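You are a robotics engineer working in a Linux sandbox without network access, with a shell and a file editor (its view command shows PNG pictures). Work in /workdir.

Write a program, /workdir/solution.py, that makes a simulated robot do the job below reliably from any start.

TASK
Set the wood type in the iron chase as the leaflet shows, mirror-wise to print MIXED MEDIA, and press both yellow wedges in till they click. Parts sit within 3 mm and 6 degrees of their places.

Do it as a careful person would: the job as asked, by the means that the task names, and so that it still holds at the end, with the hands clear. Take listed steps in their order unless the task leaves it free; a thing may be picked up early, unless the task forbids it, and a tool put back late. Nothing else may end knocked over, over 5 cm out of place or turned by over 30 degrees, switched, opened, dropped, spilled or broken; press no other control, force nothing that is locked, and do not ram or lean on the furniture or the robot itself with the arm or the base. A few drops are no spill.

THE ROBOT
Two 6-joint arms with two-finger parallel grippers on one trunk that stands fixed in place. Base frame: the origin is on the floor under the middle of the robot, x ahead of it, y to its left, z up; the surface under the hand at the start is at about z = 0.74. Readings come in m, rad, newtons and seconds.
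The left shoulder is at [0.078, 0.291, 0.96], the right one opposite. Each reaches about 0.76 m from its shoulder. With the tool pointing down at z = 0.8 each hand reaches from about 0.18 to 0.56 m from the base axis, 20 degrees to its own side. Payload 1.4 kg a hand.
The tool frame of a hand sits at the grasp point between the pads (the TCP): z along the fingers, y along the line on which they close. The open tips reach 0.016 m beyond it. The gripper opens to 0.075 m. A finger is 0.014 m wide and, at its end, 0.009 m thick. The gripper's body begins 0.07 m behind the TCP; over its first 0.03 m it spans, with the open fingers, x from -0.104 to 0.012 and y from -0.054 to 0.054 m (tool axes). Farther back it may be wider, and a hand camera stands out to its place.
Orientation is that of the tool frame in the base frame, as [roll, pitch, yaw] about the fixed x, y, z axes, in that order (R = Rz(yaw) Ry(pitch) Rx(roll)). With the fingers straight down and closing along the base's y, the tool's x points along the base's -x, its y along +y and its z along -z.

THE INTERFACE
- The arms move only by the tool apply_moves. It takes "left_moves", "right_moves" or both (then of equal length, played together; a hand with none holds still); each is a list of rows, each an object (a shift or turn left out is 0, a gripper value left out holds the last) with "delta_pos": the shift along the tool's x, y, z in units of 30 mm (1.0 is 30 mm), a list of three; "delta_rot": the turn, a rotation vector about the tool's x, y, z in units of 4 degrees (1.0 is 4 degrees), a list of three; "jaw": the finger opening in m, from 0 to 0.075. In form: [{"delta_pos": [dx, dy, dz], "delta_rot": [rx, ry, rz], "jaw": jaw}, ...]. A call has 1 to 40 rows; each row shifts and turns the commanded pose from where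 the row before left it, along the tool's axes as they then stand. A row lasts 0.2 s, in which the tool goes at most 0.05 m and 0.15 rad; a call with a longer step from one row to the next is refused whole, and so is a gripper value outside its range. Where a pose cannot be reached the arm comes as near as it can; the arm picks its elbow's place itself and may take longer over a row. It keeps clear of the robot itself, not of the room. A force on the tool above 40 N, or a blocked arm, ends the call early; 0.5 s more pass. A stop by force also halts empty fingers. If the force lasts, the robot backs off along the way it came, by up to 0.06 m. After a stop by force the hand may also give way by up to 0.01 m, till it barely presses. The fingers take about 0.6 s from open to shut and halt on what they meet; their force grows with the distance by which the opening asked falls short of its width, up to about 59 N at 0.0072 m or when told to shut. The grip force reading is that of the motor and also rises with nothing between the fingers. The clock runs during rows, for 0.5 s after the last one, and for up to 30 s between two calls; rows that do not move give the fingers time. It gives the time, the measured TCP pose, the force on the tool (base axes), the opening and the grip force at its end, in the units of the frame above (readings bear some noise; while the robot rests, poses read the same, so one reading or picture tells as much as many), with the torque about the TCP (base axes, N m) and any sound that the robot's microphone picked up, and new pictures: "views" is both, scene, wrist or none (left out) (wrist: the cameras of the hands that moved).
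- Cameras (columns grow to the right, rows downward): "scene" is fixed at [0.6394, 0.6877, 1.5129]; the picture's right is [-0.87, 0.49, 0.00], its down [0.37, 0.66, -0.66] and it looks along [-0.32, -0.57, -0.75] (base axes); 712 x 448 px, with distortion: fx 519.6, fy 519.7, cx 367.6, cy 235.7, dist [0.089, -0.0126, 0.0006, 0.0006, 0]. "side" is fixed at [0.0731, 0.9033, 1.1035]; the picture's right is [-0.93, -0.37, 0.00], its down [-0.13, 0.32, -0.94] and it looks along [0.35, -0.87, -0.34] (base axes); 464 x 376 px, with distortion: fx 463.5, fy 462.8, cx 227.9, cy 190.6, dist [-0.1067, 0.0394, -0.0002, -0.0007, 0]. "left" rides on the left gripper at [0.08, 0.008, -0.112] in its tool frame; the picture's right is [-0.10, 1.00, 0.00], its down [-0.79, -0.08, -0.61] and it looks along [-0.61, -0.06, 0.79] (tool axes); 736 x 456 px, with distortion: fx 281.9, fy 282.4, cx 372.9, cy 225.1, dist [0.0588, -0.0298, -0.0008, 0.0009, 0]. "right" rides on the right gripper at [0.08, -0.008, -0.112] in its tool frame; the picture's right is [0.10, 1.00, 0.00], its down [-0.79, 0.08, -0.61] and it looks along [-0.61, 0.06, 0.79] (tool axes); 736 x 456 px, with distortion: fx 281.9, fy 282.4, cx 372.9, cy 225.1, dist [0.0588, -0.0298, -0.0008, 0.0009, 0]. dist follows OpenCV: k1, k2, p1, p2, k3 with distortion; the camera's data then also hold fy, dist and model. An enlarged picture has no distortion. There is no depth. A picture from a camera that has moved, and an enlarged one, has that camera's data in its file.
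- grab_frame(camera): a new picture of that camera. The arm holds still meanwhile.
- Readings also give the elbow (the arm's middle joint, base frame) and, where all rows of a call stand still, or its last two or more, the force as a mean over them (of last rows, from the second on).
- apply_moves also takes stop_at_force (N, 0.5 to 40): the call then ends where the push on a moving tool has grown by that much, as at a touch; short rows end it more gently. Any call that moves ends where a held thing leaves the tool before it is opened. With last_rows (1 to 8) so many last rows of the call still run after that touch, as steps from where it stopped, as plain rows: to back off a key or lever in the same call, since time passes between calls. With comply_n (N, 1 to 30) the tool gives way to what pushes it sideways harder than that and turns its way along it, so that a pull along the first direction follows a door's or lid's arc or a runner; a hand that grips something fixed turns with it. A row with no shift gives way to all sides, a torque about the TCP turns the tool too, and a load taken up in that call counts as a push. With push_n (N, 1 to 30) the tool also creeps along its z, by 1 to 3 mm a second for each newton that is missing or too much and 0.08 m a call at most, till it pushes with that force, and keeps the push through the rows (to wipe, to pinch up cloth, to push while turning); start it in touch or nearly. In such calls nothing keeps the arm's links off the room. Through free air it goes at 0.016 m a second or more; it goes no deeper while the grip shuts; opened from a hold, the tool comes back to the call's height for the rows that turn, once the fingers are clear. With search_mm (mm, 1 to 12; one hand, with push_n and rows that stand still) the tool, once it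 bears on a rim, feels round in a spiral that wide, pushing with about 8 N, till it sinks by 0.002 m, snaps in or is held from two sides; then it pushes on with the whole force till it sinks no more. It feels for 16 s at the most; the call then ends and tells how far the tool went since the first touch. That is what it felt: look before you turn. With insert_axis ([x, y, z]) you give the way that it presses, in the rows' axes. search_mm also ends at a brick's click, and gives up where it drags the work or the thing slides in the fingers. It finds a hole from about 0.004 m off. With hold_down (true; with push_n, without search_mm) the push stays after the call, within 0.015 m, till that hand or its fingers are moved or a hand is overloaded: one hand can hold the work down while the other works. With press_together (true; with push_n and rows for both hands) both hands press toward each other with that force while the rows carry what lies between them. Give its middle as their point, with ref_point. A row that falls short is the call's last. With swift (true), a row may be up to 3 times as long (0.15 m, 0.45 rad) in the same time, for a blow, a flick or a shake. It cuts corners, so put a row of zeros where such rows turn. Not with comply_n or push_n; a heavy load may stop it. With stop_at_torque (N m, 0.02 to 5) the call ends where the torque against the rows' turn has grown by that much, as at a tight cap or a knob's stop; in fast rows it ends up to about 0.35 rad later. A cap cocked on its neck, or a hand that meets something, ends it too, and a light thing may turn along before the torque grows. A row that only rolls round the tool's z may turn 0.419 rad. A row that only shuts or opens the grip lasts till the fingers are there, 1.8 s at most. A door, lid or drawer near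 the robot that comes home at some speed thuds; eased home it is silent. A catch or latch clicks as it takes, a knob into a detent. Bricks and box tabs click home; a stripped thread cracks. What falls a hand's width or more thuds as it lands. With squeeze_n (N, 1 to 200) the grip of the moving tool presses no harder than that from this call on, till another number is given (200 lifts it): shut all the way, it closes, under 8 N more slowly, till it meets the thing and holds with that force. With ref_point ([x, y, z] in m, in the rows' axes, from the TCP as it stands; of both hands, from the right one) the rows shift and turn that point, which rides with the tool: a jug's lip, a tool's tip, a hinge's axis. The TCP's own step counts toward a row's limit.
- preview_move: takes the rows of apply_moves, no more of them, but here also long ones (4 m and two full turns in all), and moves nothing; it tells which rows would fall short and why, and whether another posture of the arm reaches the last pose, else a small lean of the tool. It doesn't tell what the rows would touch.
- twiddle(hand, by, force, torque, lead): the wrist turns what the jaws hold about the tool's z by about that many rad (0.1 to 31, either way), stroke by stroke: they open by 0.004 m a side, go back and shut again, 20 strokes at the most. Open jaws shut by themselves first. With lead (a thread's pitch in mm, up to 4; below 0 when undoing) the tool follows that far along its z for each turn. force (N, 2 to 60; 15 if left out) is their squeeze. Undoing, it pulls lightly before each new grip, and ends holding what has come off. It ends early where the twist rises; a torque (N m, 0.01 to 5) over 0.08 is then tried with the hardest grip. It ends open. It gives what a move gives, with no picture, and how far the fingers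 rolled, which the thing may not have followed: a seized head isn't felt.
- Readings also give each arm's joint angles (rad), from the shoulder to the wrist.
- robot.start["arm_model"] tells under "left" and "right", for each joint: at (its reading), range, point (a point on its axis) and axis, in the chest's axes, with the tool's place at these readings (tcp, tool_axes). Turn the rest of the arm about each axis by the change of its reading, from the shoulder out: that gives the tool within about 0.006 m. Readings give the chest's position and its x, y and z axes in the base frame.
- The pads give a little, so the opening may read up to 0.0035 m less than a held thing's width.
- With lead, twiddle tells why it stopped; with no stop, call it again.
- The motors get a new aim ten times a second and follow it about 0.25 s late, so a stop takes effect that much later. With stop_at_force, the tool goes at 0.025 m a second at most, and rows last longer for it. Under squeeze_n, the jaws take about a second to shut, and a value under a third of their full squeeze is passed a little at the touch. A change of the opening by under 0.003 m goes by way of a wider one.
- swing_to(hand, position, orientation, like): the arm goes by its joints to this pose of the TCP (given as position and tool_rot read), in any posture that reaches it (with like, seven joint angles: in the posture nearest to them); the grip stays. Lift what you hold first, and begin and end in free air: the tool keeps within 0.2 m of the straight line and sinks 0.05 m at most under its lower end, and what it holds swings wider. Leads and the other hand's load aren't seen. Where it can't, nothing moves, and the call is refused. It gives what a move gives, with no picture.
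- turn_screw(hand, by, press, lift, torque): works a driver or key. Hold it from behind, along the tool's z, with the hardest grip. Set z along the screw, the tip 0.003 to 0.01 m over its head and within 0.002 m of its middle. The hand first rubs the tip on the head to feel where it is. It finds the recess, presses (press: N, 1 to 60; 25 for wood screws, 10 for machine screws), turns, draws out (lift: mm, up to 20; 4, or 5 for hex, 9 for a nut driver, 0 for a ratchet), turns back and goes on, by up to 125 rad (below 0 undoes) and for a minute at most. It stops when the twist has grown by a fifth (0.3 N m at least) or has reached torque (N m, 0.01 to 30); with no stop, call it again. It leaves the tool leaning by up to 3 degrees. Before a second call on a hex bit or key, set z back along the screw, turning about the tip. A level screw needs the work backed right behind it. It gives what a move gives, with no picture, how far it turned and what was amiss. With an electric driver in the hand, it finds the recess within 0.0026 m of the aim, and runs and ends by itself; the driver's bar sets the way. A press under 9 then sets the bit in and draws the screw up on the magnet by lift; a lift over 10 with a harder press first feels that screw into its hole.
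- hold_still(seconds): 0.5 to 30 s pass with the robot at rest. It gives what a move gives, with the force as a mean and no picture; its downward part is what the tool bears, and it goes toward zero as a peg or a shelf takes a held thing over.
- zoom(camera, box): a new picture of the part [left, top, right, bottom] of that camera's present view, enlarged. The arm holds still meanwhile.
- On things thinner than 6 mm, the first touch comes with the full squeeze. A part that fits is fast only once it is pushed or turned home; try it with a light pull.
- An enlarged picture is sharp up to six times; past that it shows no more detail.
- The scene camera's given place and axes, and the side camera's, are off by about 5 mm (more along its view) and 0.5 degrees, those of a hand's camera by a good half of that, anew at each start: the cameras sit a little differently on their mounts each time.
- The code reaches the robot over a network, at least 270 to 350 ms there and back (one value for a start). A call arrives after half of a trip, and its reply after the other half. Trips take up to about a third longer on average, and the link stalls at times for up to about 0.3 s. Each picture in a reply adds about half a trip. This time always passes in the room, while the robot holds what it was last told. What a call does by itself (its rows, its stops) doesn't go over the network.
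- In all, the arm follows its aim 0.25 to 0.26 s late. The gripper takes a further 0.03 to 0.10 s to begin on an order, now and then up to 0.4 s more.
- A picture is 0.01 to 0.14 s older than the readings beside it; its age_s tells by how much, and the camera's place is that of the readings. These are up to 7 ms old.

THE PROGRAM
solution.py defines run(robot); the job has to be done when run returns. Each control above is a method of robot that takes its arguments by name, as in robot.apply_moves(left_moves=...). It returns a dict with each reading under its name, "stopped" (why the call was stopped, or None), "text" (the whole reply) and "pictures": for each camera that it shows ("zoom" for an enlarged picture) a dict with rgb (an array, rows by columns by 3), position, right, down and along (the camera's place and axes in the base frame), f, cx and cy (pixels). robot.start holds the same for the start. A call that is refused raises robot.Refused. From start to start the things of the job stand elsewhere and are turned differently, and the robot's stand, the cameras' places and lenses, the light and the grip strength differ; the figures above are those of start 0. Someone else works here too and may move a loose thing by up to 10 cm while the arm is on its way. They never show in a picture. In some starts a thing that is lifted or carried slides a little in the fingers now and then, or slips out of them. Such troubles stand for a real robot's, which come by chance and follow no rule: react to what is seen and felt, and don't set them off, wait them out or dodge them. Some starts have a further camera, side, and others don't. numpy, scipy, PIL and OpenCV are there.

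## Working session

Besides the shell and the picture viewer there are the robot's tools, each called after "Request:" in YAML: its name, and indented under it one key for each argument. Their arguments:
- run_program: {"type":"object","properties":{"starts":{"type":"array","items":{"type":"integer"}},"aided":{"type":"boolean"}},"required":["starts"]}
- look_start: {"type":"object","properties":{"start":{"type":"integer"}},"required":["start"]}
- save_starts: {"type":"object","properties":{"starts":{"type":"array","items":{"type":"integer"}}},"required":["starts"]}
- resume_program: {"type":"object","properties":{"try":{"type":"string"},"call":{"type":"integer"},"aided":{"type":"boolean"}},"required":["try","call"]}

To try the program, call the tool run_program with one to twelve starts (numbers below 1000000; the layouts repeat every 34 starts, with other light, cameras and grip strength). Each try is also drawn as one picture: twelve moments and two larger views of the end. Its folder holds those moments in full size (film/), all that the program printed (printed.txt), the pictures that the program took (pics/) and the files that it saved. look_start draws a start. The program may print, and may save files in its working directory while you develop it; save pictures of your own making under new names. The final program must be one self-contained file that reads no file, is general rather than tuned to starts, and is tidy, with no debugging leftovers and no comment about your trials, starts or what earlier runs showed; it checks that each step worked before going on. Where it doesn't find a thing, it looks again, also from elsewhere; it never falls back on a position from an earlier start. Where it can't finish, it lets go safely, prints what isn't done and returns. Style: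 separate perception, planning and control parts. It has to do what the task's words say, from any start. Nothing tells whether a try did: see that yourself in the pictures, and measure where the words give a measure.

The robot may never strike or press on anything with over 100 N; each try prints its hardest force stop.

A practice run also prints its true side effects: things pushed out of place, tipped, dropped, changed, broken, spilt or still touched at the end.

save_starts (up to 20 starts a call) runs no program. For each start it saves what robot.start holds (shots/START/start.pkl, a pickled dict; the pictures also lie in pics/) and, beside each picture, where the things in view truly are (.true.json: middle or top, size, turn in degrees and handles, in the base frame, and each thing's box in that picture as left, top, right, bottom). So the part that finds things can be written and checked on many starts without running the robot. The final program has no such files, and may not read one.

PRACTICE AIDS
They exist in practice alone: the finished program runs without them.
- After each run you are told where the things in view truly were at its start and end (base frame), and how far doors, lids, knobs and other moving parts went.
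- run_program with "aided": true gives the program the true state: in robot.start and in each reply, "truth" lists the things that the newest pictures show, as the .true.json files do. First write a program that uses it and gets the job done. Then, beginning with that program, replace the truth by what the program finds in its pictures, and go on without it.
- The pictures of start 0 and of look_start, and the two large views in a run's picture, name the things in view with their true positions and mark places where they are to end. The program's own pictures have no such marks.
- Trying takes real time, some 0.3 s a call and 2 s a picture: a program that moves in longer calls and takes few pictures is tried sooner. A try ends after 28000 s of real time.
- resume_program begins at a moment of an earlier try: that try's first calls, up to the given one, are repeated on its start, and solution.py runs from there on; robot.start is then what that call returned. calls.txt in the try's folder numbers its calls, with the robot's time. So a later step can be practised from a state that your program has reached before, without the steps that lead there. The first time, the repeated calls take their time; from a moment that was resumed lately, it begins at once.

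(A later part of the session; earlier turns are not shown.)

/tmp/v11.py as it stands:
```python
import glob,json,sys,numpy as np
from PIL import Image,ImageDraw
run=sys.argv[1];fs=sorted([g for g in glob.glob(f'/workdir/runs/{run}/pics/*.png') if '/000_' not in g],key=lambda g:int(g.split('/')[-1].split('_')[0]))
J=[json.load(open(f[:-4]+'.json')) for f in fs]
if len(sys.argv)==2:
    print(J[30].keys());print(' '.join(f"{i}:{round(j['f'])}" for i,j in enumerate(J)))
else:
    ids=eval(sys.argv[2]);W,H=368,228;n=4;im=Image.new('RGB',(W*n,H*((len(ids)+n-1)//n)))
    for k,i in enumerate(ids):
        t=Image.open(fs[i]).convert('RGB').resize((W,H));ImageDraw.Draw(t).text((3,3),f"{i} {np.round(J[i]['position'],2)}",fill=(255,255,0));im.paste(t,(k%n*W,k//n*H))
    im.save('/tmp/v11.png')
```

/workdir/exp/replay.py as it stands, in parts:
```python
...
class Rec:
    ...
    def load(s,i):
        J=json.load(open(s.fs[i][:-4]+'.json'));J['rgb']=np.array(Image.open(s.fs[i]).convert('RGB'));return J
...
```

View /tmp/v11.png

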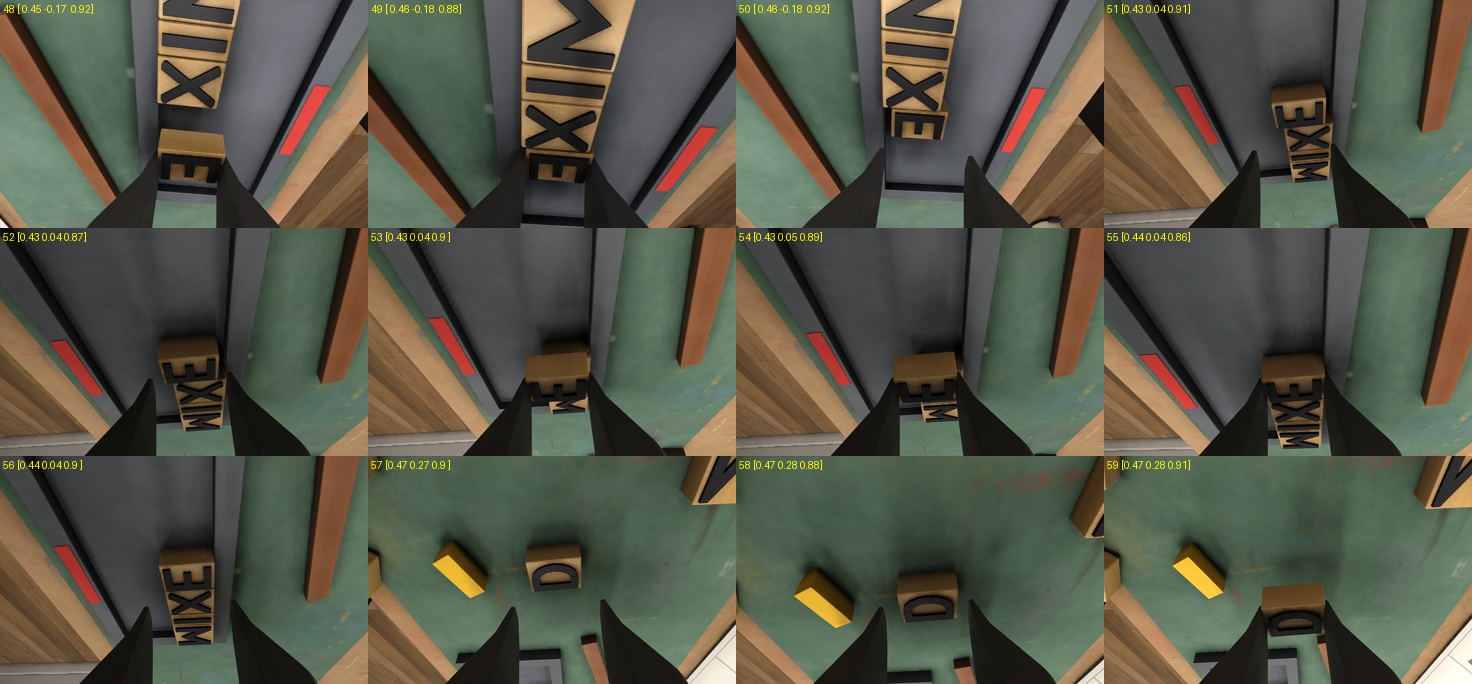

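Request:
run_program:
  starts: [2600,2635,2670,2705,2740,2775,2810,2845]

```text
start 2600: the program ran to its end; ended at 1070 s after 466 calls; force stops 0; side effects: none; picture: runs/050_start2600/film.png
truly, at the start (base frame, m): iron chase middle [0.432, 0.0, 0.754], turned -90.0 degrees; letter m block middle [0.329, 0.106, 0.757], turned 83.0 degrees; letter i block middle [0.586, -0.278, 0.758], turned -165.0 degrees; letter x block middle [0.375, 0.35, 0.758], turned -81.0 degrees; letter e block middle [0.582, -0.17, 0.758], turned 138.0 degrees; letter d block middle [0.574, 0.294, 0.758], turned -179.0 degrees; red diamond block middle [0.325, -0.103, 0.756], turned -80.0 degrees; blue star block middle [0.559, -0.378, 0.758], turned -32.0 degrees; letter m block middle [0.57, 0.229, 0.758], turned -146.0 degrees; letter e block middle [0.635, 0.064, 0.758], turned 176.0 degrees; letter d block middle [0.39, 0.149, 0.758], turned -81.0 degrees; letter i block middle [0.383, -0.378, 0.758], turned 115.0 degrees; letter a block middle [0.375, 0.256, 0.758], turned -108.0 degrees; spacing bar middle [0.561, -0.033, 0.752], turned 97.0 degrees; yellow wedge middle [0.481, 0.213, 0.756], turned 30.0 degrees; yellow wedge middle [0.303, -0.188, 0.748], turned -53.0 degrees
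truly, at the end (base frame, m): iron chase middle [0.433, 0.0, 0.754], turned -90.0 degrees; letter m block middle [0.462, -0.076, 0.763], turned -90.0 degrees; letter i block middle [0.403, 0.034, 0.763], turned -90.0 degrees; letter x block middle [0.462, -0.026, 0.763], turned 90.0 degrees; letter e block middle [0.462, 0.001, 0.763], turned -90.0 degrees; letter d block middle [0.403, 0.012, 0.763], turned -90.0 degrees; red diamond block middle [0.462, 0.059, 0.763], turned -90.0 degrees; blue star block middle [0.403, -0.079, 0.763], turned 90.0 degrees; letter m block middle [0.404, -0.045, 0.763], turned -90.0 degrees; letter e block middle [0.403, -0.015, 0.763], turned -90.0 degrees; letter d block middle [0.462, 0.028, 0.763], turned -90.0 degrees; letter i block middle [0.462, -0.05, 0.763], turned -90.0 degrees; letter a block middle [0.403, 0.059, 0.763], turned -90.0 degrees; spacing bar middle [0.433, -0.001, 0.757], turned 90.0 degrees; yellow wedge middle [0.462, 0.085, 0.762], turned -90.0 degrees; yellow wedge middle [0.404, 0.085, 0.762], turned 92.0 degrees
Setback: the yellow wedge is not where it was.
Setback: the yellow wedge lies otherwise than thought.
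The type is set and both wedges have clicked.

start 2635: the program ran to its end; ended at 1035 s after 459 calls; force stops 0; side effects: none; picture: runs/050_start2635/film.png
truly, at the start (base frame, m): iron chase middle [0.482, 0.05, 0.754], turned -90.0 degrees; letter m block middle [0.418, 0.25, 0.758], turned 50.0 degrees; letter i block middle [0.508, -0.305, 0.758], turned -29.0 degrees; letter x block middle [0.66, 0.312, 0.758], turned -13.0 degrees; letter e block middle [0.647, -0.231, 0.758], turned 28.0 degrees; letter d block middle [0.517, 0.203, 0.758], turned -41.0 degrees; red diamond block middle [0.37, -0.069, 0.756], turned 30.0 degrees; blue star block middle [0.557, -0.215, 0.758], turned 22.0 degrees; letter m block middle [0.525, 0.428, 0.758], turned -96.0 degrees; letter e block middle [0.43, -0.299, 0.758], turned 48.0 degrees; letter d block middle [0.41, 0.312, 0.758], turned -54.0 degrees; letter i block middle [0.688, -0.091, 0.758], turned -162.0 degrees; letter a block middle [0.361, 0.119, 0.754], turned 85.0 degrees; spacing bar middle [0.633, 0.09, 0.752], turned 85.0 degrees; yellow wedge middle [0.567, 0.356, 0.756], turned -87.0 degrees; yellow wedge middle [0.362, -0.164, 0.75], turned -162.0 degrees
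truly, at the end (base frame, m): iron chase middle [0.483, 0.049, 0.754], turned -90.0 degrees; letter m block middle [0.512, -0.026, 0.763], turned -90.0 degrees; letter i block middle [0.512, 0.0, 0.763], turned 90.0 degrees; letter x block middle [0.512, 0.024, 0.763], turned -90.0 degrees; letter e block middle [0.454, 0.035, 0.763], turned -90.0 degrees; letter d block middle [0.512, 0.078, 0.763], turned -90.0 degrees; red diamond block middle [0.512, 0.109, 0.763], turned -90.0 degrees; blue star block middle [0.453, -0.029, 0.763], turned 90.0 degrees; letter m block middle [0.454, 0.005, 0.763], turned -90.0 degrees; letter e block middle [0.512, 0.051, 0.763], turned -90.0 degrees; letter d block middle [0.453, 0.062, 0.763], turned -90.0 degrees; letter i block middle [0.453, 0.084, 0.763], turned 90.0 degrees; letter a block middle [0.454, 0.109, 0.763], turned -90.0 degrees; spacing bar middle [0.483, 0.049, 0.757], turned -90.0 degrees; yellow wedge middle [0.512, 0.135, 0.762], turned 90.0 degrees; yellow wedge middle [0.453, 0.135, 0.762], turned -89.0 degrees
Setback: the letter D is not where it was.
The type is set and both wedges have clicked.

start 2670: the program ran to its end; ended at 1106 s after 477 calls; force stops 0; side effects: none; picture: runs/050_start2670/film.png
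truly, at the start (base frame, m): iron chase middle [0.476, 0.149, 0.754], turned -91.0 degrees; letter m block middle [0.585, 0.176, 0.758], turned 60.0 degrees; letter i block middle [0.369, 0.223, 0.756], turned 29.0 degrees; letter x block middle [0.361, 0.161, 0.755], turned -108.0 degrees; letter e block middle [0.624, -0.03, 0.758], turned -39.0 degrees; letter d block middle [0.462, 0.297, 0.758], turned 4.0 degrees; red diamond block middle [0.397, -0.092, 0.758], turned 141.0 degrees; blue star block middle [0.58, 0.098, 0.758], turned 137.0 degrees; letter m block middle [0.497, 0.378, 0.758], turned 150.0 degrees; letter e block middle [0.543, -0.259, 0.752], turned -93.0 degrees; letter d block middle [0.641, 0.242, 0.758], turned -161.0 degrees; letter i block middle [0.676, 0.099, 0.758], turned -176.0 degrees; letter a block middle [0.413, 0.307, 0.758], turned -15.0 degrees; spacing bar middle [0.638, 0.373, 0.752], turned 93.0 degrees; yellow wedge middle [0.441, 0.537, 0.756], turned 153.0 degrees; yellow wedge middle [0.525, -0.099, 0.756], turned -147.0 degrees
truly, at the end (base frame, m): iron chase middle [0.476, 0.149, 0.754], turned -91.0 degrees; letter m block middle [0.446, 0.104, 0.763], turned -91.0 degrees; letter i block middle [0.505, 0.099, 0.763], turned -91.0 degrees; letter x block middle [0.505, 0.123, 0.763], turned 89.0 degrees; letter e block middle [0.446, 0.135, 0.763], turned -91.0 degrees; letter d block middle [0.506, 0.177, 0.763], turned -91.0 degrees; red diamond block middle [0.506, 0.208, 0.763], turned 89.0 degrees; blue star block middle [0.446, 0.071, 0.763], turned 89.0 degrees; letter m block middle [0.505, 0.073, 0.763], turned -91.0 degrees; letter e block middle [0.506, 0.15, 0.763], turned -91.0 degrees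; letter d block middle [0.447, 0.161, 0.763], turned -91.0 degrees; letter i block middle [0.447, 0.184, 0.763], turned -91.0 degrees; letter a block middle [0.447, 0.209, 0.763], turned -91.0 degrees; spacing bar middle [0.476, 0.148, 0.757], turned 89.0 degrees; yellow wedge middle [0.506, 0.234, 0.762], turned -91.0 degrees; yellow wedge middle [0.448, 0.235, 0.762], turned 89.0 degrees
Setback: the spacing bar lies otherwise than thought.
The type is set and both wedges have clicked.

start 2705: the program ran to its end; ended at 1189 s after 515 calls; force stops 0; side effects: none; picture: runs/050_start2705/film.png
truly, at the start (base frame, m): iron chase middle [0.482, 0.1, 0.754], turned -90.0 degrees; letter m block middle [0.598, 0.255, 0.758], turned 54.0 degrees; letter i block middle [0.617, -0.282, 0.758], turned 5.0 degrees; letter x block middle [0.505, 0.372, 0.758], turned -99.0 degrees; letter e block middle [0.674, 0.184, 0.758], turned 7.0 degrees; letter d block middle [0.369, 0.313, 0.755], turned 139.0 degrees; red diamond block middle [0.47, -0.289, 0.758], turned 105.0 degrees; blue star block middle [0.65, -0.134, 0.758], turned 25.0 degrees; letter m block middle [0.447, 0.435, 0.758], turned -161.0 degrees; letter e block middle [0.542, -0.177, 0.758], turned 59.0 degrees; letter d block middle [0.509, 0.3, 0.758], turned -108.0 degrees; letter i block middle [0.401, -0.172, 0.758], turned 139.0 degrees; letter a block middle [0.657, 0.383, 0.758], turned -23.0 degrees; spacing bar middle [0.62, 0.041, 0.752], turned 120.0 degrees; yellow wedge middle [0.385, 0.182, 0.756], turned 47.0 degrees; yellow wedge middle [0.561, -0.321, 0.75], turned -22.0 degrees
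truly, at the end (base frame, m): iron chase middle [0.483, 0.1, 0.754], turned -90.0 degrees; letter m block middle [0.512, 0.024, 0.763], turned -90.0 degrees; letter i block middle [0.453, 0.134, 0.763], turned 90.0 degrees; letter x block middle [0.512, 0.074, 0.763], turned 90.0 degrees; letter e block middle [0.453, 0.085, 0.763], turned -90.0 degrees; letter d block middle [0.512, 0.128, 0.763], turned -90.0 degrees; red diamond block middle [0.512, 0.159, 0.763], turned -90.0 degrees; blue star block middle [0.453, 0.021, 0.763], turned 90.0 degrees; letter m block middle [0.453, 0.055, 0.763], turned -90.0 degrees; letter e block middle [0.512, 0.101, 0.763], turned -90.0 degrees; letter d block middle [0.453, 0.112, 0.763], turned -90.0 degrees; letter i block middle [0.512, 0.05, 0.763], turned 90.0 degrees; letter a block middle [0.453, 0.159, 0.763], turned -90.0 degrees; spacing bar middle [0.483, 0.099, 0.757], turned 90.0 degrees; yellow wedge middle [0.512, 0.185, 0.762], turned -88.0 degrees; yellow wedge middle [0.453, 0.185, 0.762], turned -90.0 degrees
Setback: the yellow wedge is not where it was.
The type is set and both wedges have clicked.

start 2740: the program ran to its end; ended at 981 s after 419 calls; force stops 0; side effects: none; picture: runs/050_start2740/film.png
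truly, at the start (base frame, m): iron chase middle [0.427, 0.042, 0.754], turned -90.0 degrees; letter m block middle [0.323, 0.272, 0.757], turned 166.0 degrees; letter i block middle [0.309, -0.016, 0.755], turned -80.0 degrees; letter x block middle [0.393, 0.418, 0.758], turned -58.0 degrees; letter e block middle [0.547, -0.33, 0.758], turned 32.0 degrees; letter d block middle [0.442, 0.258, 0.758], turned 85.0 degrees; red diamond block middle [0.395, -0.282, 0.758], turned 78.0 degrees; blue star block middle [0.598, -0.239, 0.758], turned 177.0 degrees; letter m block middle [0.607, 0.189, 0.758], turned 72.0 degrees; letter e block middle [0.464, -0.352, 0.757], turned -130.0 degrees; letter d block middle [0.502, 0.454, 0.752], turned -92.0 degrees; letter i block middle [0.442, -0.117, 0.758], turned -176.0 degrees; letter a block middle [0.545, 0.115, 0.758], turned -14.0 degrees; spacing bar middle [0.563, -0.023, 0.752], turned -110.0 degrees; yellow wedge middle [0.333, 0.081, 0.756], turned 171.0 degrees; yellow wedge middle [0.337, -0.209, 0.756], turned -178.0 degrees
truly, at the end (base frame, m): iron chase middle [0.427, 0.042, 0.754], turned -90.0 degrees; letter m block middle [0.457, -0.034, 0.763], turned -90.0 degrees; letter i block middle [0.398, 0.077, 0.763], turned -90.0 degrees; letter x block middle [0.457, 0.016, 0.763], turned 90.0 degrees; letter e block middle [0.398, 0.028, 0.763], turned -90.0 degrees; letter d block middle [0.457, 0.07, 0.763], turned -90.0 degrees; red diamond block middle [0.457, 0.102, 0.763], turned 90.0 degrees; blue star block middle [0.398, -0.036, 0.763], turned -90.0 degrees; letter m block middle [0.398, -0.003, 0.763], turned -90.0 degrees; letter e block middle [0.457, 0.044, 0.763], turned -90.0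 degrees; letter d block middle [0.398, 0.054, 0.763], turned -90.0 degrees; letter i block middle [0.457, -0.007, 0.763], turned -90.0 degrees; letter a block middle [0.398, 0.102, 0.763], turned -90.0 degrees; spacing bar middle [0.427, 0.042, 0.757], turned -90.0 degrees; yellow wedge middle [0.456, 0.128, 0.762], turned 90.0 degrees; yellow wedge middle [0.398, 0.128, 0.762], turned -89.0 degrees
The type is set and both wedges have clicked.

start 2775: the program ran to its end; ended at 975 s after 453 calls; force stops 0; side effects: none; picture: runs/050_start2775/film.png
truly, at the start (base frame, m): iron chase middle [0.432, 0.1, 0.754], turned -90.0 degrees; letter m block middle [0.604, 0.21, 0.758], turned -78.0 degrees; letter i block middle [0.469, -0.041, 0.758], turned -70.0 degrees; letter x block middle [0.321, 0.36, 0.756], turned 150.0 degrees; letter e block middle [0.418, -0.289, 0.758], turned -120.0 degrees; letter d block middle [0.315, 0.268, 0.755], turned 158.0 degrees; red diamond block middle [0.554, -0.278, 0.758], turned -95.0 degrees; blue star block middle [0.51, -0.159, 0.758], turned -65.0 degrees; letter m block middle [0.627, 0.314, 0.758], turned 164.0 degrees; letter e block middle [0.625, -0.219, 0.758], turned 148.0 degrees; letter d block middle [0.423, 0.277, 0.758], turned -44.0 degrees; letter i block middle [0.304, -0.043, 0.752], turned 142.0 degrees; letter a block middle [0.426, 0.451, 0.758], turned 80.0 degrees; spacing bar middle [0.599, 0.061, 0.752], turned -102.0 degrees; yellow wedge middle [0.524, 0.462, 0.756], turned -159.0 degrees; yellow wedge middle [0.458, -0.134, 0.756], turned -156.0 degrees
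truly, at the end (base frame, m): iron chase middle [0.433, 0.099, 0.754], turned -90.0 degrees; letter m block middle [0.462, 0.024, 0.763], turned -90.0 degrees; letter i block middle [0.403, 0.134, 0.763], turned -90.0 degrees; letter x block middle [0.462, 0.074, 0.763], turned 90.0 degrees; letter e block middle [0.462, 0.101, 0.763], turned -90.0 degrees; letter d block middle [0.403, 0.112, 0.763], turned -90.0 degrees; red diamond block middle [0.462, 0.159, 0.763], turned -90.0 degrees; blue star block middle [0.403, 0.021, 0.763], turned 90.0 degrees; letter m block middle [0.403, 0.055, 0.763], turned -90.0 degrees; letter e block middle [0.403, 0.085, 0.763], turned -90.0 degrees; letter d block middle [0.462, 0.128, 0.763], turned -90.0 degrees; letter i block middle [0.462, 0.05, 0.763], turned 90.0 degrees; letter a block middle [0.403, 0.159, 0.763], turned -90.0 degrees; spacing bar middle [0.433, 0.099, 0.757], turned 90.0 degrees; yellow wedge middle [0.462, 0.185, 0.762], turned 90.0 degrees; yellow wedge middle [0.403, 0.185, 0.762], turned 90.0 degrees
The type is set and both wedges have clicked.

start 2810: the program ran to its end; ended at 1394 s after 398 calls; force stops 0; side effects: none; picture: runs/050_start2810/film.png
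truly, at the start (base frame, m): iron chase middle [0.382, 0.05, 0.754], turned -90.0 degrees; letter m block middle [0.502, 0.273, 0.758], turned -118.0 degrees; letter i block middle [0.415, -0.11, 0.758], turned 175.0 degrees; letter x block middle [0.458, 0.374, 0.758], turned 166.0 degrees; letter e block middle [0.254, -0.035, 0.752], turned -170.0 degrees; letter d block middle [0.345, 0.377, 0.758], turned -57.0 degrees; red diamond block middle [0.525, -0.261, 0.758], turned 73.0 degrees; blue star block middle [0.496, -0.066, 0.758], turned -155.0 degrees; letter m block middle [0.564, 0.338, 0.758], turned -84.0 degrees; letter e block middle [0.416, -0.283, 0.758], turned 74.0 degrees; letter d block middle [0.277, 0.146, 0.757], turned 155.0 degrees; letter i block middle [0.541, 0.05, 0.758], turned 53.0 degrees; letter a block middle [0.44, 0.247, 0.758], turned 92.0 degrees; spacing bar middle [0.566, -0.092, 0.752], turned -96.0 degrees; yellow wedge middle [0.558, 0.184, 0.756], turned 36.0 degrees; yellow wedge middle [0.287, -0.269, 0.756], turned 47.0 degrees
truly, at the end (base frame, m): iron chase middle [0.382, 0.05, 0.754], turned -90.0 degrees; letter m block middle [-0.015, 0.213, 0.064], turned 16.0 degrees; letter i block middle [0.412, 0.001, 0.763], turned -90.0 degrees; letter x block middle [0.412, 0.024, 0.763], turned 90.0 degrees; letter e block middle [0.254, -0.035, 0.752], turned -170.0 degrees; letter d block middle [0.412, 0.078, 0.763], turned -90.0 degrees; red diamond block middle [0.412, 0.11, 0.763], turned 90.0 degrees; blue star block middle [0.353, -0.028, 0.763], turned -90.0 degrees; letter m block middle [0.412, -0.026, 0.763], turned -90.0 degrees; letter e block middle [0.412, 0.052, 0.763], turned -90.0 degrees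; letter d block middle [0.277, 0.146, 0.757], turned 155.0 degrees; letter i block middle [0.541, 0.05, 0.758], turned 53.0 degrees; letter a block middle [0.44, 0.247, 0.758], turned 92.0 degrees; spacing bar middle [0.383, 0.05, 0.757], turned -90.0 degrees; yellow wedge middle [0.558, 0.184, 0.756], turned 36.0 degrees; yellow wedge middle [0.287, -0.269, 0.756], turned 47.0 degrees
Setback: the letter M has slipped from the fingers.
Setback: what seemed a letter M is something else.
Setback: what seemed a letter M is something else.
Stopped, since no letter M is to be seen.
Not done: letter M (near row), letter E (near row), letter D (near row), letter I (near row), letter A (near row), yellow wedge (far row), yellow wedge (near row).

start 2845: the program ran to its end; ended at 1187 s after 536 calls; force stops 0; side effects: none; picture: runs/050_start2845/film.png
truly, at the start (base frame, m): iron chase middle [0.462, 0.058, 0.754], turned -92.0 degrees; letter m block middle [0.572, 0.354, 0.758], turned -117.0 degrees; letter i block middle [0.406, -0.315, 0.758], turned -63.0 degrees; letter x block middle [0.473, 0.465, 0.755], turned -42.0 degrees; letter e block middle [0.58, -0.083, 0.758], turned 78.0 degrees; letter d block middle [0.641, 0.219, 0.758], turned 112.0 degrees; red diamond block middle [0.375, -0.19, 0.758], turned -165.0 degrees; blue star block middle [0.71, -0.207, 0.752], turned -12.0 degrees; letter m block middle [0.427, 0.258, 0.758], turned -88.0 degrees; letter e block middle [0.578, 0.058, 0.758], turned -172.0 degrees; letter d block middle [0.361, -0.077, 0.758], turned -43.0 degrees; letter i block middle [0.463, -0.158, 0.758], turned 36.0 degrees; letter a block middle [0.574, 0.272, 0.758], turned 177.0 degrees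; spacing bar middle [0.654, -0.012, 0.752], turned 90.0 degrees; yellow wedge middle [0.372, 0.24, 0.756], turned -76.0 degrees; yellow wedge middle [0.65, -0.248, 0.756], turned 43.0 degrees
truly, at the end (base frame, m): iron chase middle [0.463, 0.057, 0.754], turned -92.0 degrees; letter m block middle [0.432, 0.013, 0.763], turned -92.0 degrees; letter i block middle [0.434, 0.093, 0.763], turned 88.0 degrees; letter x block middle [0.492, 0.03, 0.763], turned -92.0 degrees; letter e block middle [0.433, 0.044, 0.763], turned -92.0 degrees; letter d block middle [0.434, 0.07, 0.763], turned -92.0 degrees; red diamond block middle [0.494, 0.116, 0.763], turned -92.0 degrees; blue star block middle [0.431, -0.02, 0.763], turned 88.0 degrees; letter m block middle [0.49, -0.019, 0.763], turned -92.0 degrees; letter e block middle [0.493, 0.058, 0.763], turned -92.0 degrees; letter d block middle [0.493, 0.084, 0.763], turned -92.0 degrees; letter i block middle [0.491, 0.007, 0.763], turned 88.0 degrees; letter a block middle [0.435, 0.118, 0.763], turned -92.0 degrees; spacing bar middle [0.463, 0.057, 0.757], turned 88.0 degrees; yellow wedge middle [0.495, 0.142, 0.762], turned 88.0 degrees; yellow wedge middle [0.436, 0.144, 0.762], turned -91.0 degrees
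Setback: the fingers do not get around the red diamond.
Setback: no grip is found for the spacing bar.
The type is set and both wedges have clicked.
```

```bash
cd /workdir; python3 - <<'E'
import glob,json,numpy as np
fs=sorted([g for g in glob.glob('/workdir/runs/050_start2810/pics/*.png') if '/000_' not in g],key=lambda g:int(g.split('/')[-1].split('_')[0]))
print(' '.join(f"{i}:{np.round(np.array(json.load(open(f[:-4]+'.json'))['position'])*100).astype(int).tolist()}".replace(' ','') for i,f in enumerate(fs) if 65<i<100))
E
sed -n 1,403p src/g_planning.py
```

```text
66:[43,-18,88] 67:[44,-18,91] 68:[41,-3,92] 69:[42,-5,88] 70:[42,-5,92] 71:[31,45,93] 72:[31,45,90] 73:[31,44,93] 74:[42,17,93] 75:[43,16,90] 76:[42,16,94] 77:[50,-38,88] 78:[50,-38,86] 79:[49,-38,89] 80:[41,0,89] 81:[42,-1,85] 82:[42,-1,89] 83:[56,-24,87] 84:[56,-23,84] 85:[56,-23,86] 86:[37,-9,86] 87:[37,-9,82] 88:[37,-9,86] 89:[36,14,94] 90:[36,13,92] 91:[36,13,94] 92:[41,-11,91] 93:[41,-11,89] 94:[41,-11,91] 95:[38,-12,92] 96:[36,-13,87] 97:[36,-13,92] 98:[26,-3,99] 99:[24,6,100]


# ======================================================================================
# Planning: the room around the hand
# ======================================================================================

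PLATFORM = (np.eye(4), np.array([-0.3, -0.45, 0.5]), np.array([0.166, 0.45, 0.862]))
PLATFORM_TOP = np.reshape(np.meshgrid(np.linspace(0.05, 0.176, 8), np.linspace(-0.45, 0.45, 46), 0.862), (3, -1)).T
HOVER, CARRY = 42 * MM, 46 * MM
PITCHES, FLATTEST_VIEW = np.arange(-35, 51, 5) * DEG, 37 * DEG


def clearance(tools, points, boxes):
    """For each tool pose, the least distance between points that ride on the tool and the boxes."""
    least = np.full(len(tools), 0.05)
    placed = points @ tools[:, :3, :3].transpose(0, 2, 1) + tools[:, None, :3, 3]
    extent = np.linalg.norm(points, axis=1).max()
    for box in boxes:
        near = box_distance(box, tools[:, :3, 3]) < extent + 0.02
        if near.any():
            least[near] = np.minimum(least[near], box_distance(box, placed[near]).min(1))
    return least


def shortfall(margin, ample):
    """A cost that is nil with an ample margin, one with none left, and endless below that."""
    return np.where(margin < 0, np.inf, np.maximum(1 - margin / ample, 0) ** 2)


def reach_strain(arm, tools, slack=0.0):
    """What it costs to come this near to the limits of the joints; slack (0 to 1) uses up the reserves."""
    joints, stretch = solve(arm.side, tools)
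    readings, reserve = np.abs(joints - arm.offsets), 1 - slack
    return (shortfall(stretch - 4 * MM - reserve * 6 * MM, 25 * MM)
            + shortfall(PITCH_LIMIT - readings[:, 3] - (1 + 2 * reserve) * DEG, 6 * DEG)
            + shortfall(ROLL_LIMIT - readings[:, 5] - (1.5 + 3 * reserve) * DEG, 8 * DEG))


def strain(arm, tools, gap, world, boxes, slack=0.0):
    """The cost of each tool pose, for its reach and for the room around the hand."""
    cost = reach_strain(arm, tools, slack)
    within, points = np.isfinite(cost), hand_points(gap)
    tools, fingers, body = tools[within], points[:-FAR_POINTS], points[-FAR_POINTS:]
    lowest = (tools[:, 2, :3] @ body.T).min(1) + tools[:, 2, 3] - MAT_TOP
    cost[within] += (shortfall(clearance(tools, points, [PLATFORM]) - (1 - 2 * slack) * 4 * MM, 15 * MM)
                     + shortfall(clearance(tools, points, [world.table.stand(slack)]) - (1 - slack) * 5 * MM, 25 * MM)
                     + shortfall(lowest - 10 * MM, 15 * MM)
                     + shortfall(clearance(tools, body, boxes) - (1 - slack) * 3 * MM, 15 * MM)
                     + shortfall(clearance(tools, fingers, boxes) + slack * 2 * MM, 5 * MM))
    return cost


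def out_of_sight(tools, points):
    """For each tool pose, whether the robot's platform keeps the hand's camera from seeing around its point."""
    eyes = tools[:, :3, :3] @ CAMERA + tools[:, :3, 3]
    return behind_boxes(points - 0.02 * X + np.zeros_like(eyes), eyes, [(shift(0.01), *PLATFORM[1:])])


def drawn_back(arm, tool, back, height):
    return pose(unit(np.r_[shoulder(arm.side)[:2] - tool[:2, 3], 0]) * back + Z * height) @ tool


def route(arm, start, end, points, world, boxes):
    """Poses that lead to the end so that the points, which ride on the tool, keep clear of everything."""
    def cost(way):
        tools = np.array([tool for a, b in zip([start] + way, way) for tool in between(arm.side, a, b, 0.02)])
        lowest = (tools[:, 2, :3] @ points.T).min(1) + tools[:, 2, 3] - MAT_TOP
        room = np.array([clearance(tools, points, [world.table.stand()]) / (30 * MM), (lowest - 20 * MM) / (18 * MM),
                         clearance(tools, points, [PLATFORM]) / (15 * MM), clearance(tools, points, boxes) / (14 * MM)])
        return (np.maximum(1 - room, 0) ** 4).sum() * 20 + 0.1 * len(tools)

    ways = [[end]]
    for back, height in ((0, 0.03), (0.04, 0.02), (0.08, 0.05), (0, 0.08), (0.15, 0.1)):
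        vias = np.array([drawn_back(arm, tool, back, height) for tool in (start, end)])
        vias = list(vias[np.isfinite(reach_strain(arm, vias, 1.0))])
        ways += [[via, end] for via in vias] + [vias + [end]]
    return min(ways, key=cost)


def easiest(arms, options, cost_of):
    """The arm and the option that cost least, or None if none is possible."""
    costs = np.array([cost_of(arm) for arm in arms])
    row, number = np.unravel_index(costs.argmin(), costs.shape)
    return (arms[row], options[number]) if np.isfinite(costs.min()) else None


def plan_poke(world, arms, points, boxes, yaws=(0, 90, 180, 270)):
    """An arm, and its tool's pose over the origin, with which the shut fingertips reach points of the chase."""
    ways = list(itertools.product(np.array(yaws) * DEG, PITCHES))
    options = np.array([upright(0, 0, 0, yaw, pitch) @ pose(-FINGERTIP) for yaw, pitch in ways])
    tools = [world.chase @ pose(point) @ options for point in points]
    drawback = np.array([(pitch / (25 * DEG)) ** 2 for _, pitch in ways])
    return easiest(arms, options, lambda arm: drawback + reach_strain(arm, raised(tools[0], HOVER), 0.5)
                   + sum(strain(arm, tool, 0, world, boxes, 0.5) for tool in tools))


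def viewpoint(world, arms, point, yaw):
    """An arm and a tool pose for a good look at a point of the table, if possible from this direction."""
    ways = np.array(list(itertools.product(np.arange(-80, 81, 20) * DEG, np.arange(0, 31, 10) * DEG, (0.017, 0.06))))
    options = np.array([upright(*point, MAT_TOP, way, pitch) @ shift(back, 0, -0.135) for way, pitch, back in ways])
    drawback = np.abs(ways - (yaw, 0, 0)) @ (1, 1.5, 8) + 4 * out_of_sight(options, np.r_[point, MAT_TOP])
    return easiest(arms, options, lambda arm: drawback + strain(arm, options, WIDEST, world, [], -1.0)
                   - SIDES[arm.side] * point[1])


def lookouts(table, first):
    """Points from whose views the whole table is seen, starting at the first one and going on to the nearest."""
    left = [apply(table.mat, (x, y, 0))[:2] for x in (-0.1, 0.09) for y in (-0.4, -0.2, 0, 0.2, 0.4)]
    points = [np.array(first)]
    while left:
        points.append(left.pop(int(np.argmin([np.linalg.norm(point - points[-1]) for point in left]))))
    return points


# ======================================================================================
# Planning: grips, and ways into the chase
# ======================================================================================

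@dataclass
class Grip:
    """A tool pose in a part's frame, the width it grips, the opening it comes with, its drawback,
    and how far a slant lowers one of the open fingers."""
    tool: np.ndarray
    width: float
    opening: float
    cost: float = 0.0
    dip: float = 0.0

    def squared(self, kind):
        """The grip as it is once the part has turned square to the pads."""
        return Grip(inverse(squared_up(inverse(self.tool), kind)), self.width, self.opening)

    def suits_chase(self):
        """Whether the fingers come from above, on the part's front and back and near its middle."""
        return abs(self.tool[1, 1]) > 0.98 and self.tool[2, 2] < -0.6 and abs(apply(self.tool, FINGERTIP)[0]) < 20 * MM


def grips_on(part, slants=(0,)):
    """Fingertip grips from above on a part as it lies; a slant leans the hand toward one of its fingers."""
    (stance, size), grips = part.stance(), []
    styles = [(0, 8, 4.5), (0, 6, 4.5)] + [(slant * DEG, 6 if slant else 8, 8) for slant in slants]
    for quarter in range(4):
        length, width = size[:2] if quarter % 2 == 0 else size[1::-1]
        offsets = (0, 14, -14, 40, -40, 70, -70) if length > 0.1 else (0, 4, -4)
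        for pitch, offset, (slant, depth, room) in itertools.product(PITCHES, offsets, styles if width < 0.05 else []):
            sunk = (depth - 3 * abs(np.sin(pitch))) * MM + abs(np.sin(slant)) * width / 2
            tool = (stance @ turn(Z, quarter * np.pi / 2) @ shift(offset * MM, 0, size[2] - sunk) @ turn(X, slant)
                    @ upright(0, 0, 0, 0, pitch) @ pose(-FINGERTIP))
            drawback = ((pitch / (32 * DEG)) ** 2 + abs(slant) / (8 * DEG) + abs(offset) / (length / MM) * 2
                        + (16 - room - depth) / 9)
            opening = width + 2 * room * MM
            grips.append(Grip(tool, width, opening, drawback, abs(np.sin(slant)) * opening / 2))
    return grips


def grip_costs(arm, frames, grips, world, boxes, slack=0.0):
    """The cost of taking (or leaving) a part with each grip (rows) at each of the poses (columns).

    The shut fingers must not catch a neighbour along with the part.
    """
    costs = np.zeros((len(grips), len(frames)))
    for width, opening in {(grip.width, grip.opening) for grip in grips}:
        rows = [number for number, grip in enumerate(grips) if (grip.width, grip.opening) == (width, opening)]
        tools = (frames[None] @ np.array([grips[row].tool for row in rows])[:, None]).reshape(-1, 4, 4)
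        cost = strain(arm, tools, opening, world, boxes, slack) + reach_strain(arm, raised(tools, CARRY), slack) / 2
        cost += sum(out_of_sight(raised(tools, height), tools[:, :3, 3] - 0.02 * Z) for height in (16 * MM, HOVER))
        within, fingers = np.isfinite(cost), hand_points(width)[:-FAR_POINTS]
        cost[within] += shortfall(clearance(tools[within], fingers, boxes) - (1 - slack) * MM, 2 * MM)
        costs[rows] = cost.reshape(len(rows), -1)
    return costs


def taking_costs(arm, part, grips, world, slack):
    costs = grip_costs(arm, part.frame[None], grips, world, world.obstacles(part), slack)[:, 0]
    for tool, blame in world.failed_grips[part.kind]:
        costs += [blame * (mismatch(grip.tool, tool) < 20 * MM) for grip in grips]
    return costs + [grip.cost for grip in grips]


@dataclass
class Entry:
    """How a part goes into its place: flipped, if it looks the same so, and with which edge leading."""
    place: Place
    flip: np.ndarray
    near_edge_leads: bool = False

    def across(self, y):
        """An offset across the lane, mirrored about the lane's middle if the near edge leads."""
        return self.place.kind.size[1] - LANE_WIDTH - y if self.near_edge_leads else y


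def lane_is_tight(world, place):
    return place.row == "near" or (place.row == "far" and bool(world.holder(BAR_PLACE)))


def entries(world, place):
    leads = (False, True) if lane_is_tight(world, place) else (False,)
    return [Entry(place, flip, lead) for flip in flips_of(place.kind) for lead in leads]


def way_in(world, entry, lift=0.0):
    """Poses of a part in the chase's frame: above its place, entered, and then feeling its way home.

    The part goes in a little off the corner, with the edge that leads held low where its lane is
    tight, slides up against wall and neighbour, levels out and settles on the floor.  A wedge
    first closes its row up from above the rim.  All but the last pose lie higher by the lift.
    """
    place, side = entry.place, -1 if entry.near_edge_leads else 1
    width, depth, _ = place.kind.size
    level, back = place.frame, -7 - min(world.lag(place) / MM, 8)
    tilted = level @ about((0, side * depth / 2, 0), turn(X, -side * 10 * DEG))
    if place.kind is BAR:
        level = shift(y=-17 * MM) @ level
        tilted = level @ about((width / 2, 0, 0), turn(Y, 4 * DEG))
        steps = [(-8, 0, 28, tilted), (-8, 0, 3, tilted), (7, 0, 3, tilted), (7, 0, 2, level), (4, 0, -4, level)]
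    elif place.kind is WEDGE:
        steps = [(back, -1, 29, level), (back, -1, 15, level), (8, -2, 15, level), (-1, -9, 14, tilted),
                 (-1, -9, 6, tilted), (-1, 5, 5, tilted), (-1, 4, 4, level), (-1, -1, -5, level)]
    elif lane_is_tight(world, place):
        steps = [(back, -6, 29, tilted), (back, -6, 5, tilted), (back + 1, 5, 5, tilted), (-4, 4, 6, level),
                 (11, -1, 6, level), (11, -2, -4, level)]
    else:
        steps = [(back, -7, 29, level), (back, -7, 4, level), (-2, 3, 4, level), (11, 4, 5, level), (11, 6, -3, level)]
    return [shift(x * MM, entry.across(y * MM), z * MM + lift * (z > 0)) @ frame @ entry.flip
            for x, y, z, frame in steps]


def way_to_shunt(world, bar):
    """From where to where, in the chase's frame, fingertips push the bar for one end to stand clear of the chase."""
    into = inverse(world.chase)
    middle = apply(into, bar.middle()) * (1, 1.03, 0) + 6 * MM * Z
    along = unit((into @ bar.frame)[:3, 0] * (1, 1, 0))
    along *= np.sign(along @ (4 * middle + (into @ world.table.mat)[:3, 3] - 0.03 * into[:3, 0]))
    behind = middle - (BAR.size[0] / 2 + 15 * MM) * along
    return [behind, behind + (75 * MM - middle @ along) * along]


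def setting_costs(arm, entry, grips, world, but, slack=0.0):
    """The cost of setting a part in its place with each grip.

    A hand pitched far forward costs extra, since its camera then sees the chase too flatly, and so
    does a leading near edge, which pushes away from the corner that the type is set into.
    """
    way = world.chase @ np.array(way_in(world, entry))
    home = raised(way[-1] if entry.place is BAR_PLACE else world.chase @ entry.place.frame @ entry.flip, 4 * MM)
    costs = np.full(len(grips), np.inf)
    rows = [number for number, grip in enumerate(grips) if grip.suits_chase()]
    if rows:
        tools = np.array([grips[row].tool for row in rows])
        costs[rows] = strain(arm, home @ tools, grips[rows[0]].width + 2 * MM, world, world.obstacles(but), slack)
        costs[rows] += 2.5 * (tools[:, 2, 2] > -np.cos(FLATTEST_VIEW)) + 1.5 * entry.near_edge_leads
        for frame in (*way[:-1], raised(way[0], 10 * MM)):
            costs[rows] += reach_strain(arm, frame @ tools, slack) / len(way)
    return costs


def tipped(part, grip):
    """A fallen part's pose over the origin once the hand has turned it so far toward upright that it
    drops into that stance; None if this grip cannot do it.  A block is pitched, the bar is rolled."""
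    lying = inverse(part.stance()[0])
    axis, angle = (lying[:3, 0], 47 * DEG) if part.kind is BAR else ((lying @ grip.tool)[:3, 1], 78 * DEG)
    for way in (turn(axis, angle) @ lying, turn(axis, -angle) @ lying):
        if way[2, 2] > lying[2, 2] + 0.5 and (way @ grip.tool)[2, 2] < -0.675:
            points = apply(way, part.kind.points())
            return shift(*-points.mean(0)[:2], -points[:, 2].min()) @ way
    return None


# ======================================================================================
# Planning: the next move of a part
# ======================================================================================

@dataclass
class Plan:
    """How one arm moves a part: into its place (by an entry), or else to a spot on the mat."""
    cost: float
    part: Part
    arm: Linkage = None
    grip: Grip = None
    entry: Entry = None
    spot: np.ndarray = None


def free_spots(world, part, clear):
    """Level poses on the mat at which a part, in its present stance, would have this much room around it."""
    xs, ys = (np.arange(-half + 0.04, half - 0.035, 0.035) for half in MAT_HALF)
    frames = np.array([world.table.mat @ shift(x, y) @ turn(Z, angle * DEG)
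                       for x in xs for y in ys for angle in range(0, 360, 20)])
    edge = np.c_[rectangle(*part.stance()[1][:2]), np.full(4, 10 * MM)]
    edge = np.vstack([edge + share * (np.roll(edge, 1, 0) - edge) for share in np.arange(0, 1, 0.25)])
    corners = edge @ frames[:, :3, :3].transpose(0, 2, 1) + frames[:, None, :3, 3]
    frames = frames[world.table.inset(corners).min(1) > 15 * MM]
    frames = frames[clearance(frames, edge, world.obstacles(part)) > clear]
    return frames[np.linspace(0, len(frames) - 1, min(len(frames), 700)).astype(int)]


def cheapest(grips, costs, count):
    """A few cheap grips that differ from each other in their direction, with their costs."""
    chosen = []
    for number in np.argsort(costs):
        if np.isfinite(costs[number]) and len(chosen) < count and all(
                mismatch(grip.tool, grips[number].tool) > 13 * MM for grip, _ in chosen):
            chosen.append((grips[number], costs[number]))
    return chosen


def detour(world, part, spots):
    return 0.7 * sum(np.linalg.norm(spots[:, :2, 3] - frame[:2, 3], axis=1) for frame in (part.frame, world.chase))


def plan_setting(world, arms, part, place, slack):
    grips, plans = grips_on(part), []
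    for arm in arms:
        taking = taking_costs(arm, part, grips, world, slack)
        for entry in entries(world, place):
            costs = taking + setting_costs(arm, entry, grips, world, part, slack)
            plans.append(Plan(costs.min(), part, arm, grips[costs.argmin()], entry))
    return min(plans, key=lambda plan: plan.cost)


def tipping_grips(part):
    return [grip for grip in grips_on(part) if tipped(part, grip) is not None]


def plan_righting(world, arms, part, slack):
    spots, grips, best = free_spots(world, part, 26 * MM), tipping_grips(part), Plan(np.inf, part)
    for arm in arms if grips and len(spots) else []:
        for grip, cost in cheapest(grips, taking_costs(arm, part, grips, world, slack), 2):
            frames = spots @ tipped(part, grip)
            costs = grip_costs(arm, frames, [grip], world, world.obstacles(part))[0] + detour(world, part, frames)
            if cost + costs.min() < best.cost:
                best = Plan(cost + costs.min(), part, arm, grip, spot=frames[costs.argmin()])
    return best


def later_grips(world, arms, part, place, slack):
    """The (arm, grip, cost) choices by which a part could be righted or set from a handy spot."""
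    grips = tipping_grips(part) if part.has_fallen() else grips_on(part)
    drawback, choices = np.array([grip.cost for grip in grips]), []
    for arm, entry in itertools.product(arms, entries(world, place) if place else [None]):
        costs = setting_costs(arm, entry, grips, world, part, slack) if entry else 0.0
        choices += [(arm, grip, cost) for grip, cost in cheapest(grips, costs + drawback, 5)]
    return choices


def plan_staging(world, arms, part, place, slack):
    """The best way to move a part to a free spot from which one of the arms can go on with it."""
    boxes, best = world.obstacles(part), Plan(np.inf, part)
    spots = free_spots(world, part, (26 - 12 * slack) * MM) @ inverse(part.stance()[0])
    onward = np.full(len(spots), np.inf)
    for arm, grip, cost in later_grips(world, arms, part, place, slack) if len(spots) else []:
        onward = np.minimum(onward, cost + grip_costs(arm, spots, [grip], world, boxes)[0])
    spots, onward = spots[np.isfinite(onward)], onward[np.isfinite(onward)]
    grips = grips_on(part, (0, 10, -10, 20, -20) if slack else (0,))
    for arm in arms if len(spots) else []:
        for grip, cost in cheapest(grips, taking_costs(arm, part, grips, world, slack), 4):
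            leaving = grip_costs(arm, spots, [grip.squared(part.kind)], world, boxes)[0]
            costs = cost + leaving + onward + detour(world, part, spots)
            if costs.min() < best.cost:
                best = Plan(costs.min(), part, arm, grip, spot=spots[costs.argmin()])
    return best


def plan_part(world, arms, part, place, slack):
    """The best next move for a part on its way to a place, or, with no place, merely out of the way."""
    direct = Plan(np.inf, part)
    if part.has_fallen():
        direct, place = plan_righting(world, arms, part, slack), None
    elif place:
        direct = plan_setting(world, arms, part, place, slack)
    if direct.cost < (np.inf if part.has_fallen() else 1.5):
        return direct
    staged = plan_staging(world, arms, part, place, slack)
    staged.cost += 1.2
    return min(direct, staged, key=lambda plan: plan.cost)


def plan_move(world, arms, place):
    """The next move toward filling a place.

    Fallen parts and parts that lie wrongly in the chase are dealt with first.  If no part of the
    right kind can be gripped, one that crowds it is moved away.
    """
    followers, inside = world.row_part(place, 1), world.inside()
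    urgent = followers[-1:] or [part for part in world.loose() if part in inside or part.has_fallen()]
    wanted = [] if followers else world.loose(place.kind)
    crowding = [part for part in world.loose() if part not in wanted and part.crowds(wanted)]
    for parts in (urgent, wanted, crowding):
        for slack in (0.0, 0.5, 1.0):
            plans = [plan_part(world, arms, part, place if part.kind is place.kind else None, slack) for part in parts]
            if any(np.isfinite(plan.cost) for plan in plans):
                return min(plans, key=lambda plan: plan.cost)
    return None


def nearest_spot(world, arm, part, grip):
    """A free spot near a part in the hand at which the arm can leave it, or None."""
    spots = free_spots(world, part, 12 * MM) @ inverse(part.stance()[0])
    for slack in (0.3, 1.0) if len(spots) else ():
        costs = grip_costs(arm, spots, [grip], world, world.obstacles(part), slack)[0] + 4 * detour(world, part, spots)
        if np.isfinite(costs.min()):
            return spots[costs.argmin()]
    return None
```

```bash
cd /workdir; python3 - <<'E'
import glob,json,numpy as np
fs=sorted([g for g in glob.glob('/workdir/runs/050_start2810/pics/*.png') if '/000_' not in g],key=lambda g:int(g.split('/')[-1].split('_')[0]))
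print(' '.join(f"{i}:{np.round(np.array(json.load(open(f[:-4]+'.json'))['position'])*100).astype(int).tolist()}".replace(' ','') for i,f in enumerate(fs) if 95<i<125))
E
python3 /tmp/v11.py 050_start2810 "range(96,112)"
```

```text
96:[36,-13,87] 97:[36,-13,92] 98:[26,-3,99] 99:[24,6,100] 100:[36,5,94] 101:[38,-5,92] 102:[33,7,100] 103:[25,5,99] 104:[35,5,94] 105:[39,-15,97] 106:[24,-16,99] 107:[24,-36,99] 108:[40,-35,97] 109:[39,25,97] 110:[24,25,100] 111:[24,45,99] 112:[39,45,97] 113:[37,-1,99] 114:[29,-3,99] 115:[43,-13,91] 116:[47,-27,97] 117:[30,-24,99] 118:[30,-44,99] 119:[47,-47,97] 120:[46,13,97] 121:[42,-8,94] 122:[28,3,97] 123:[24,6,99] 124:[35,5,95]
```

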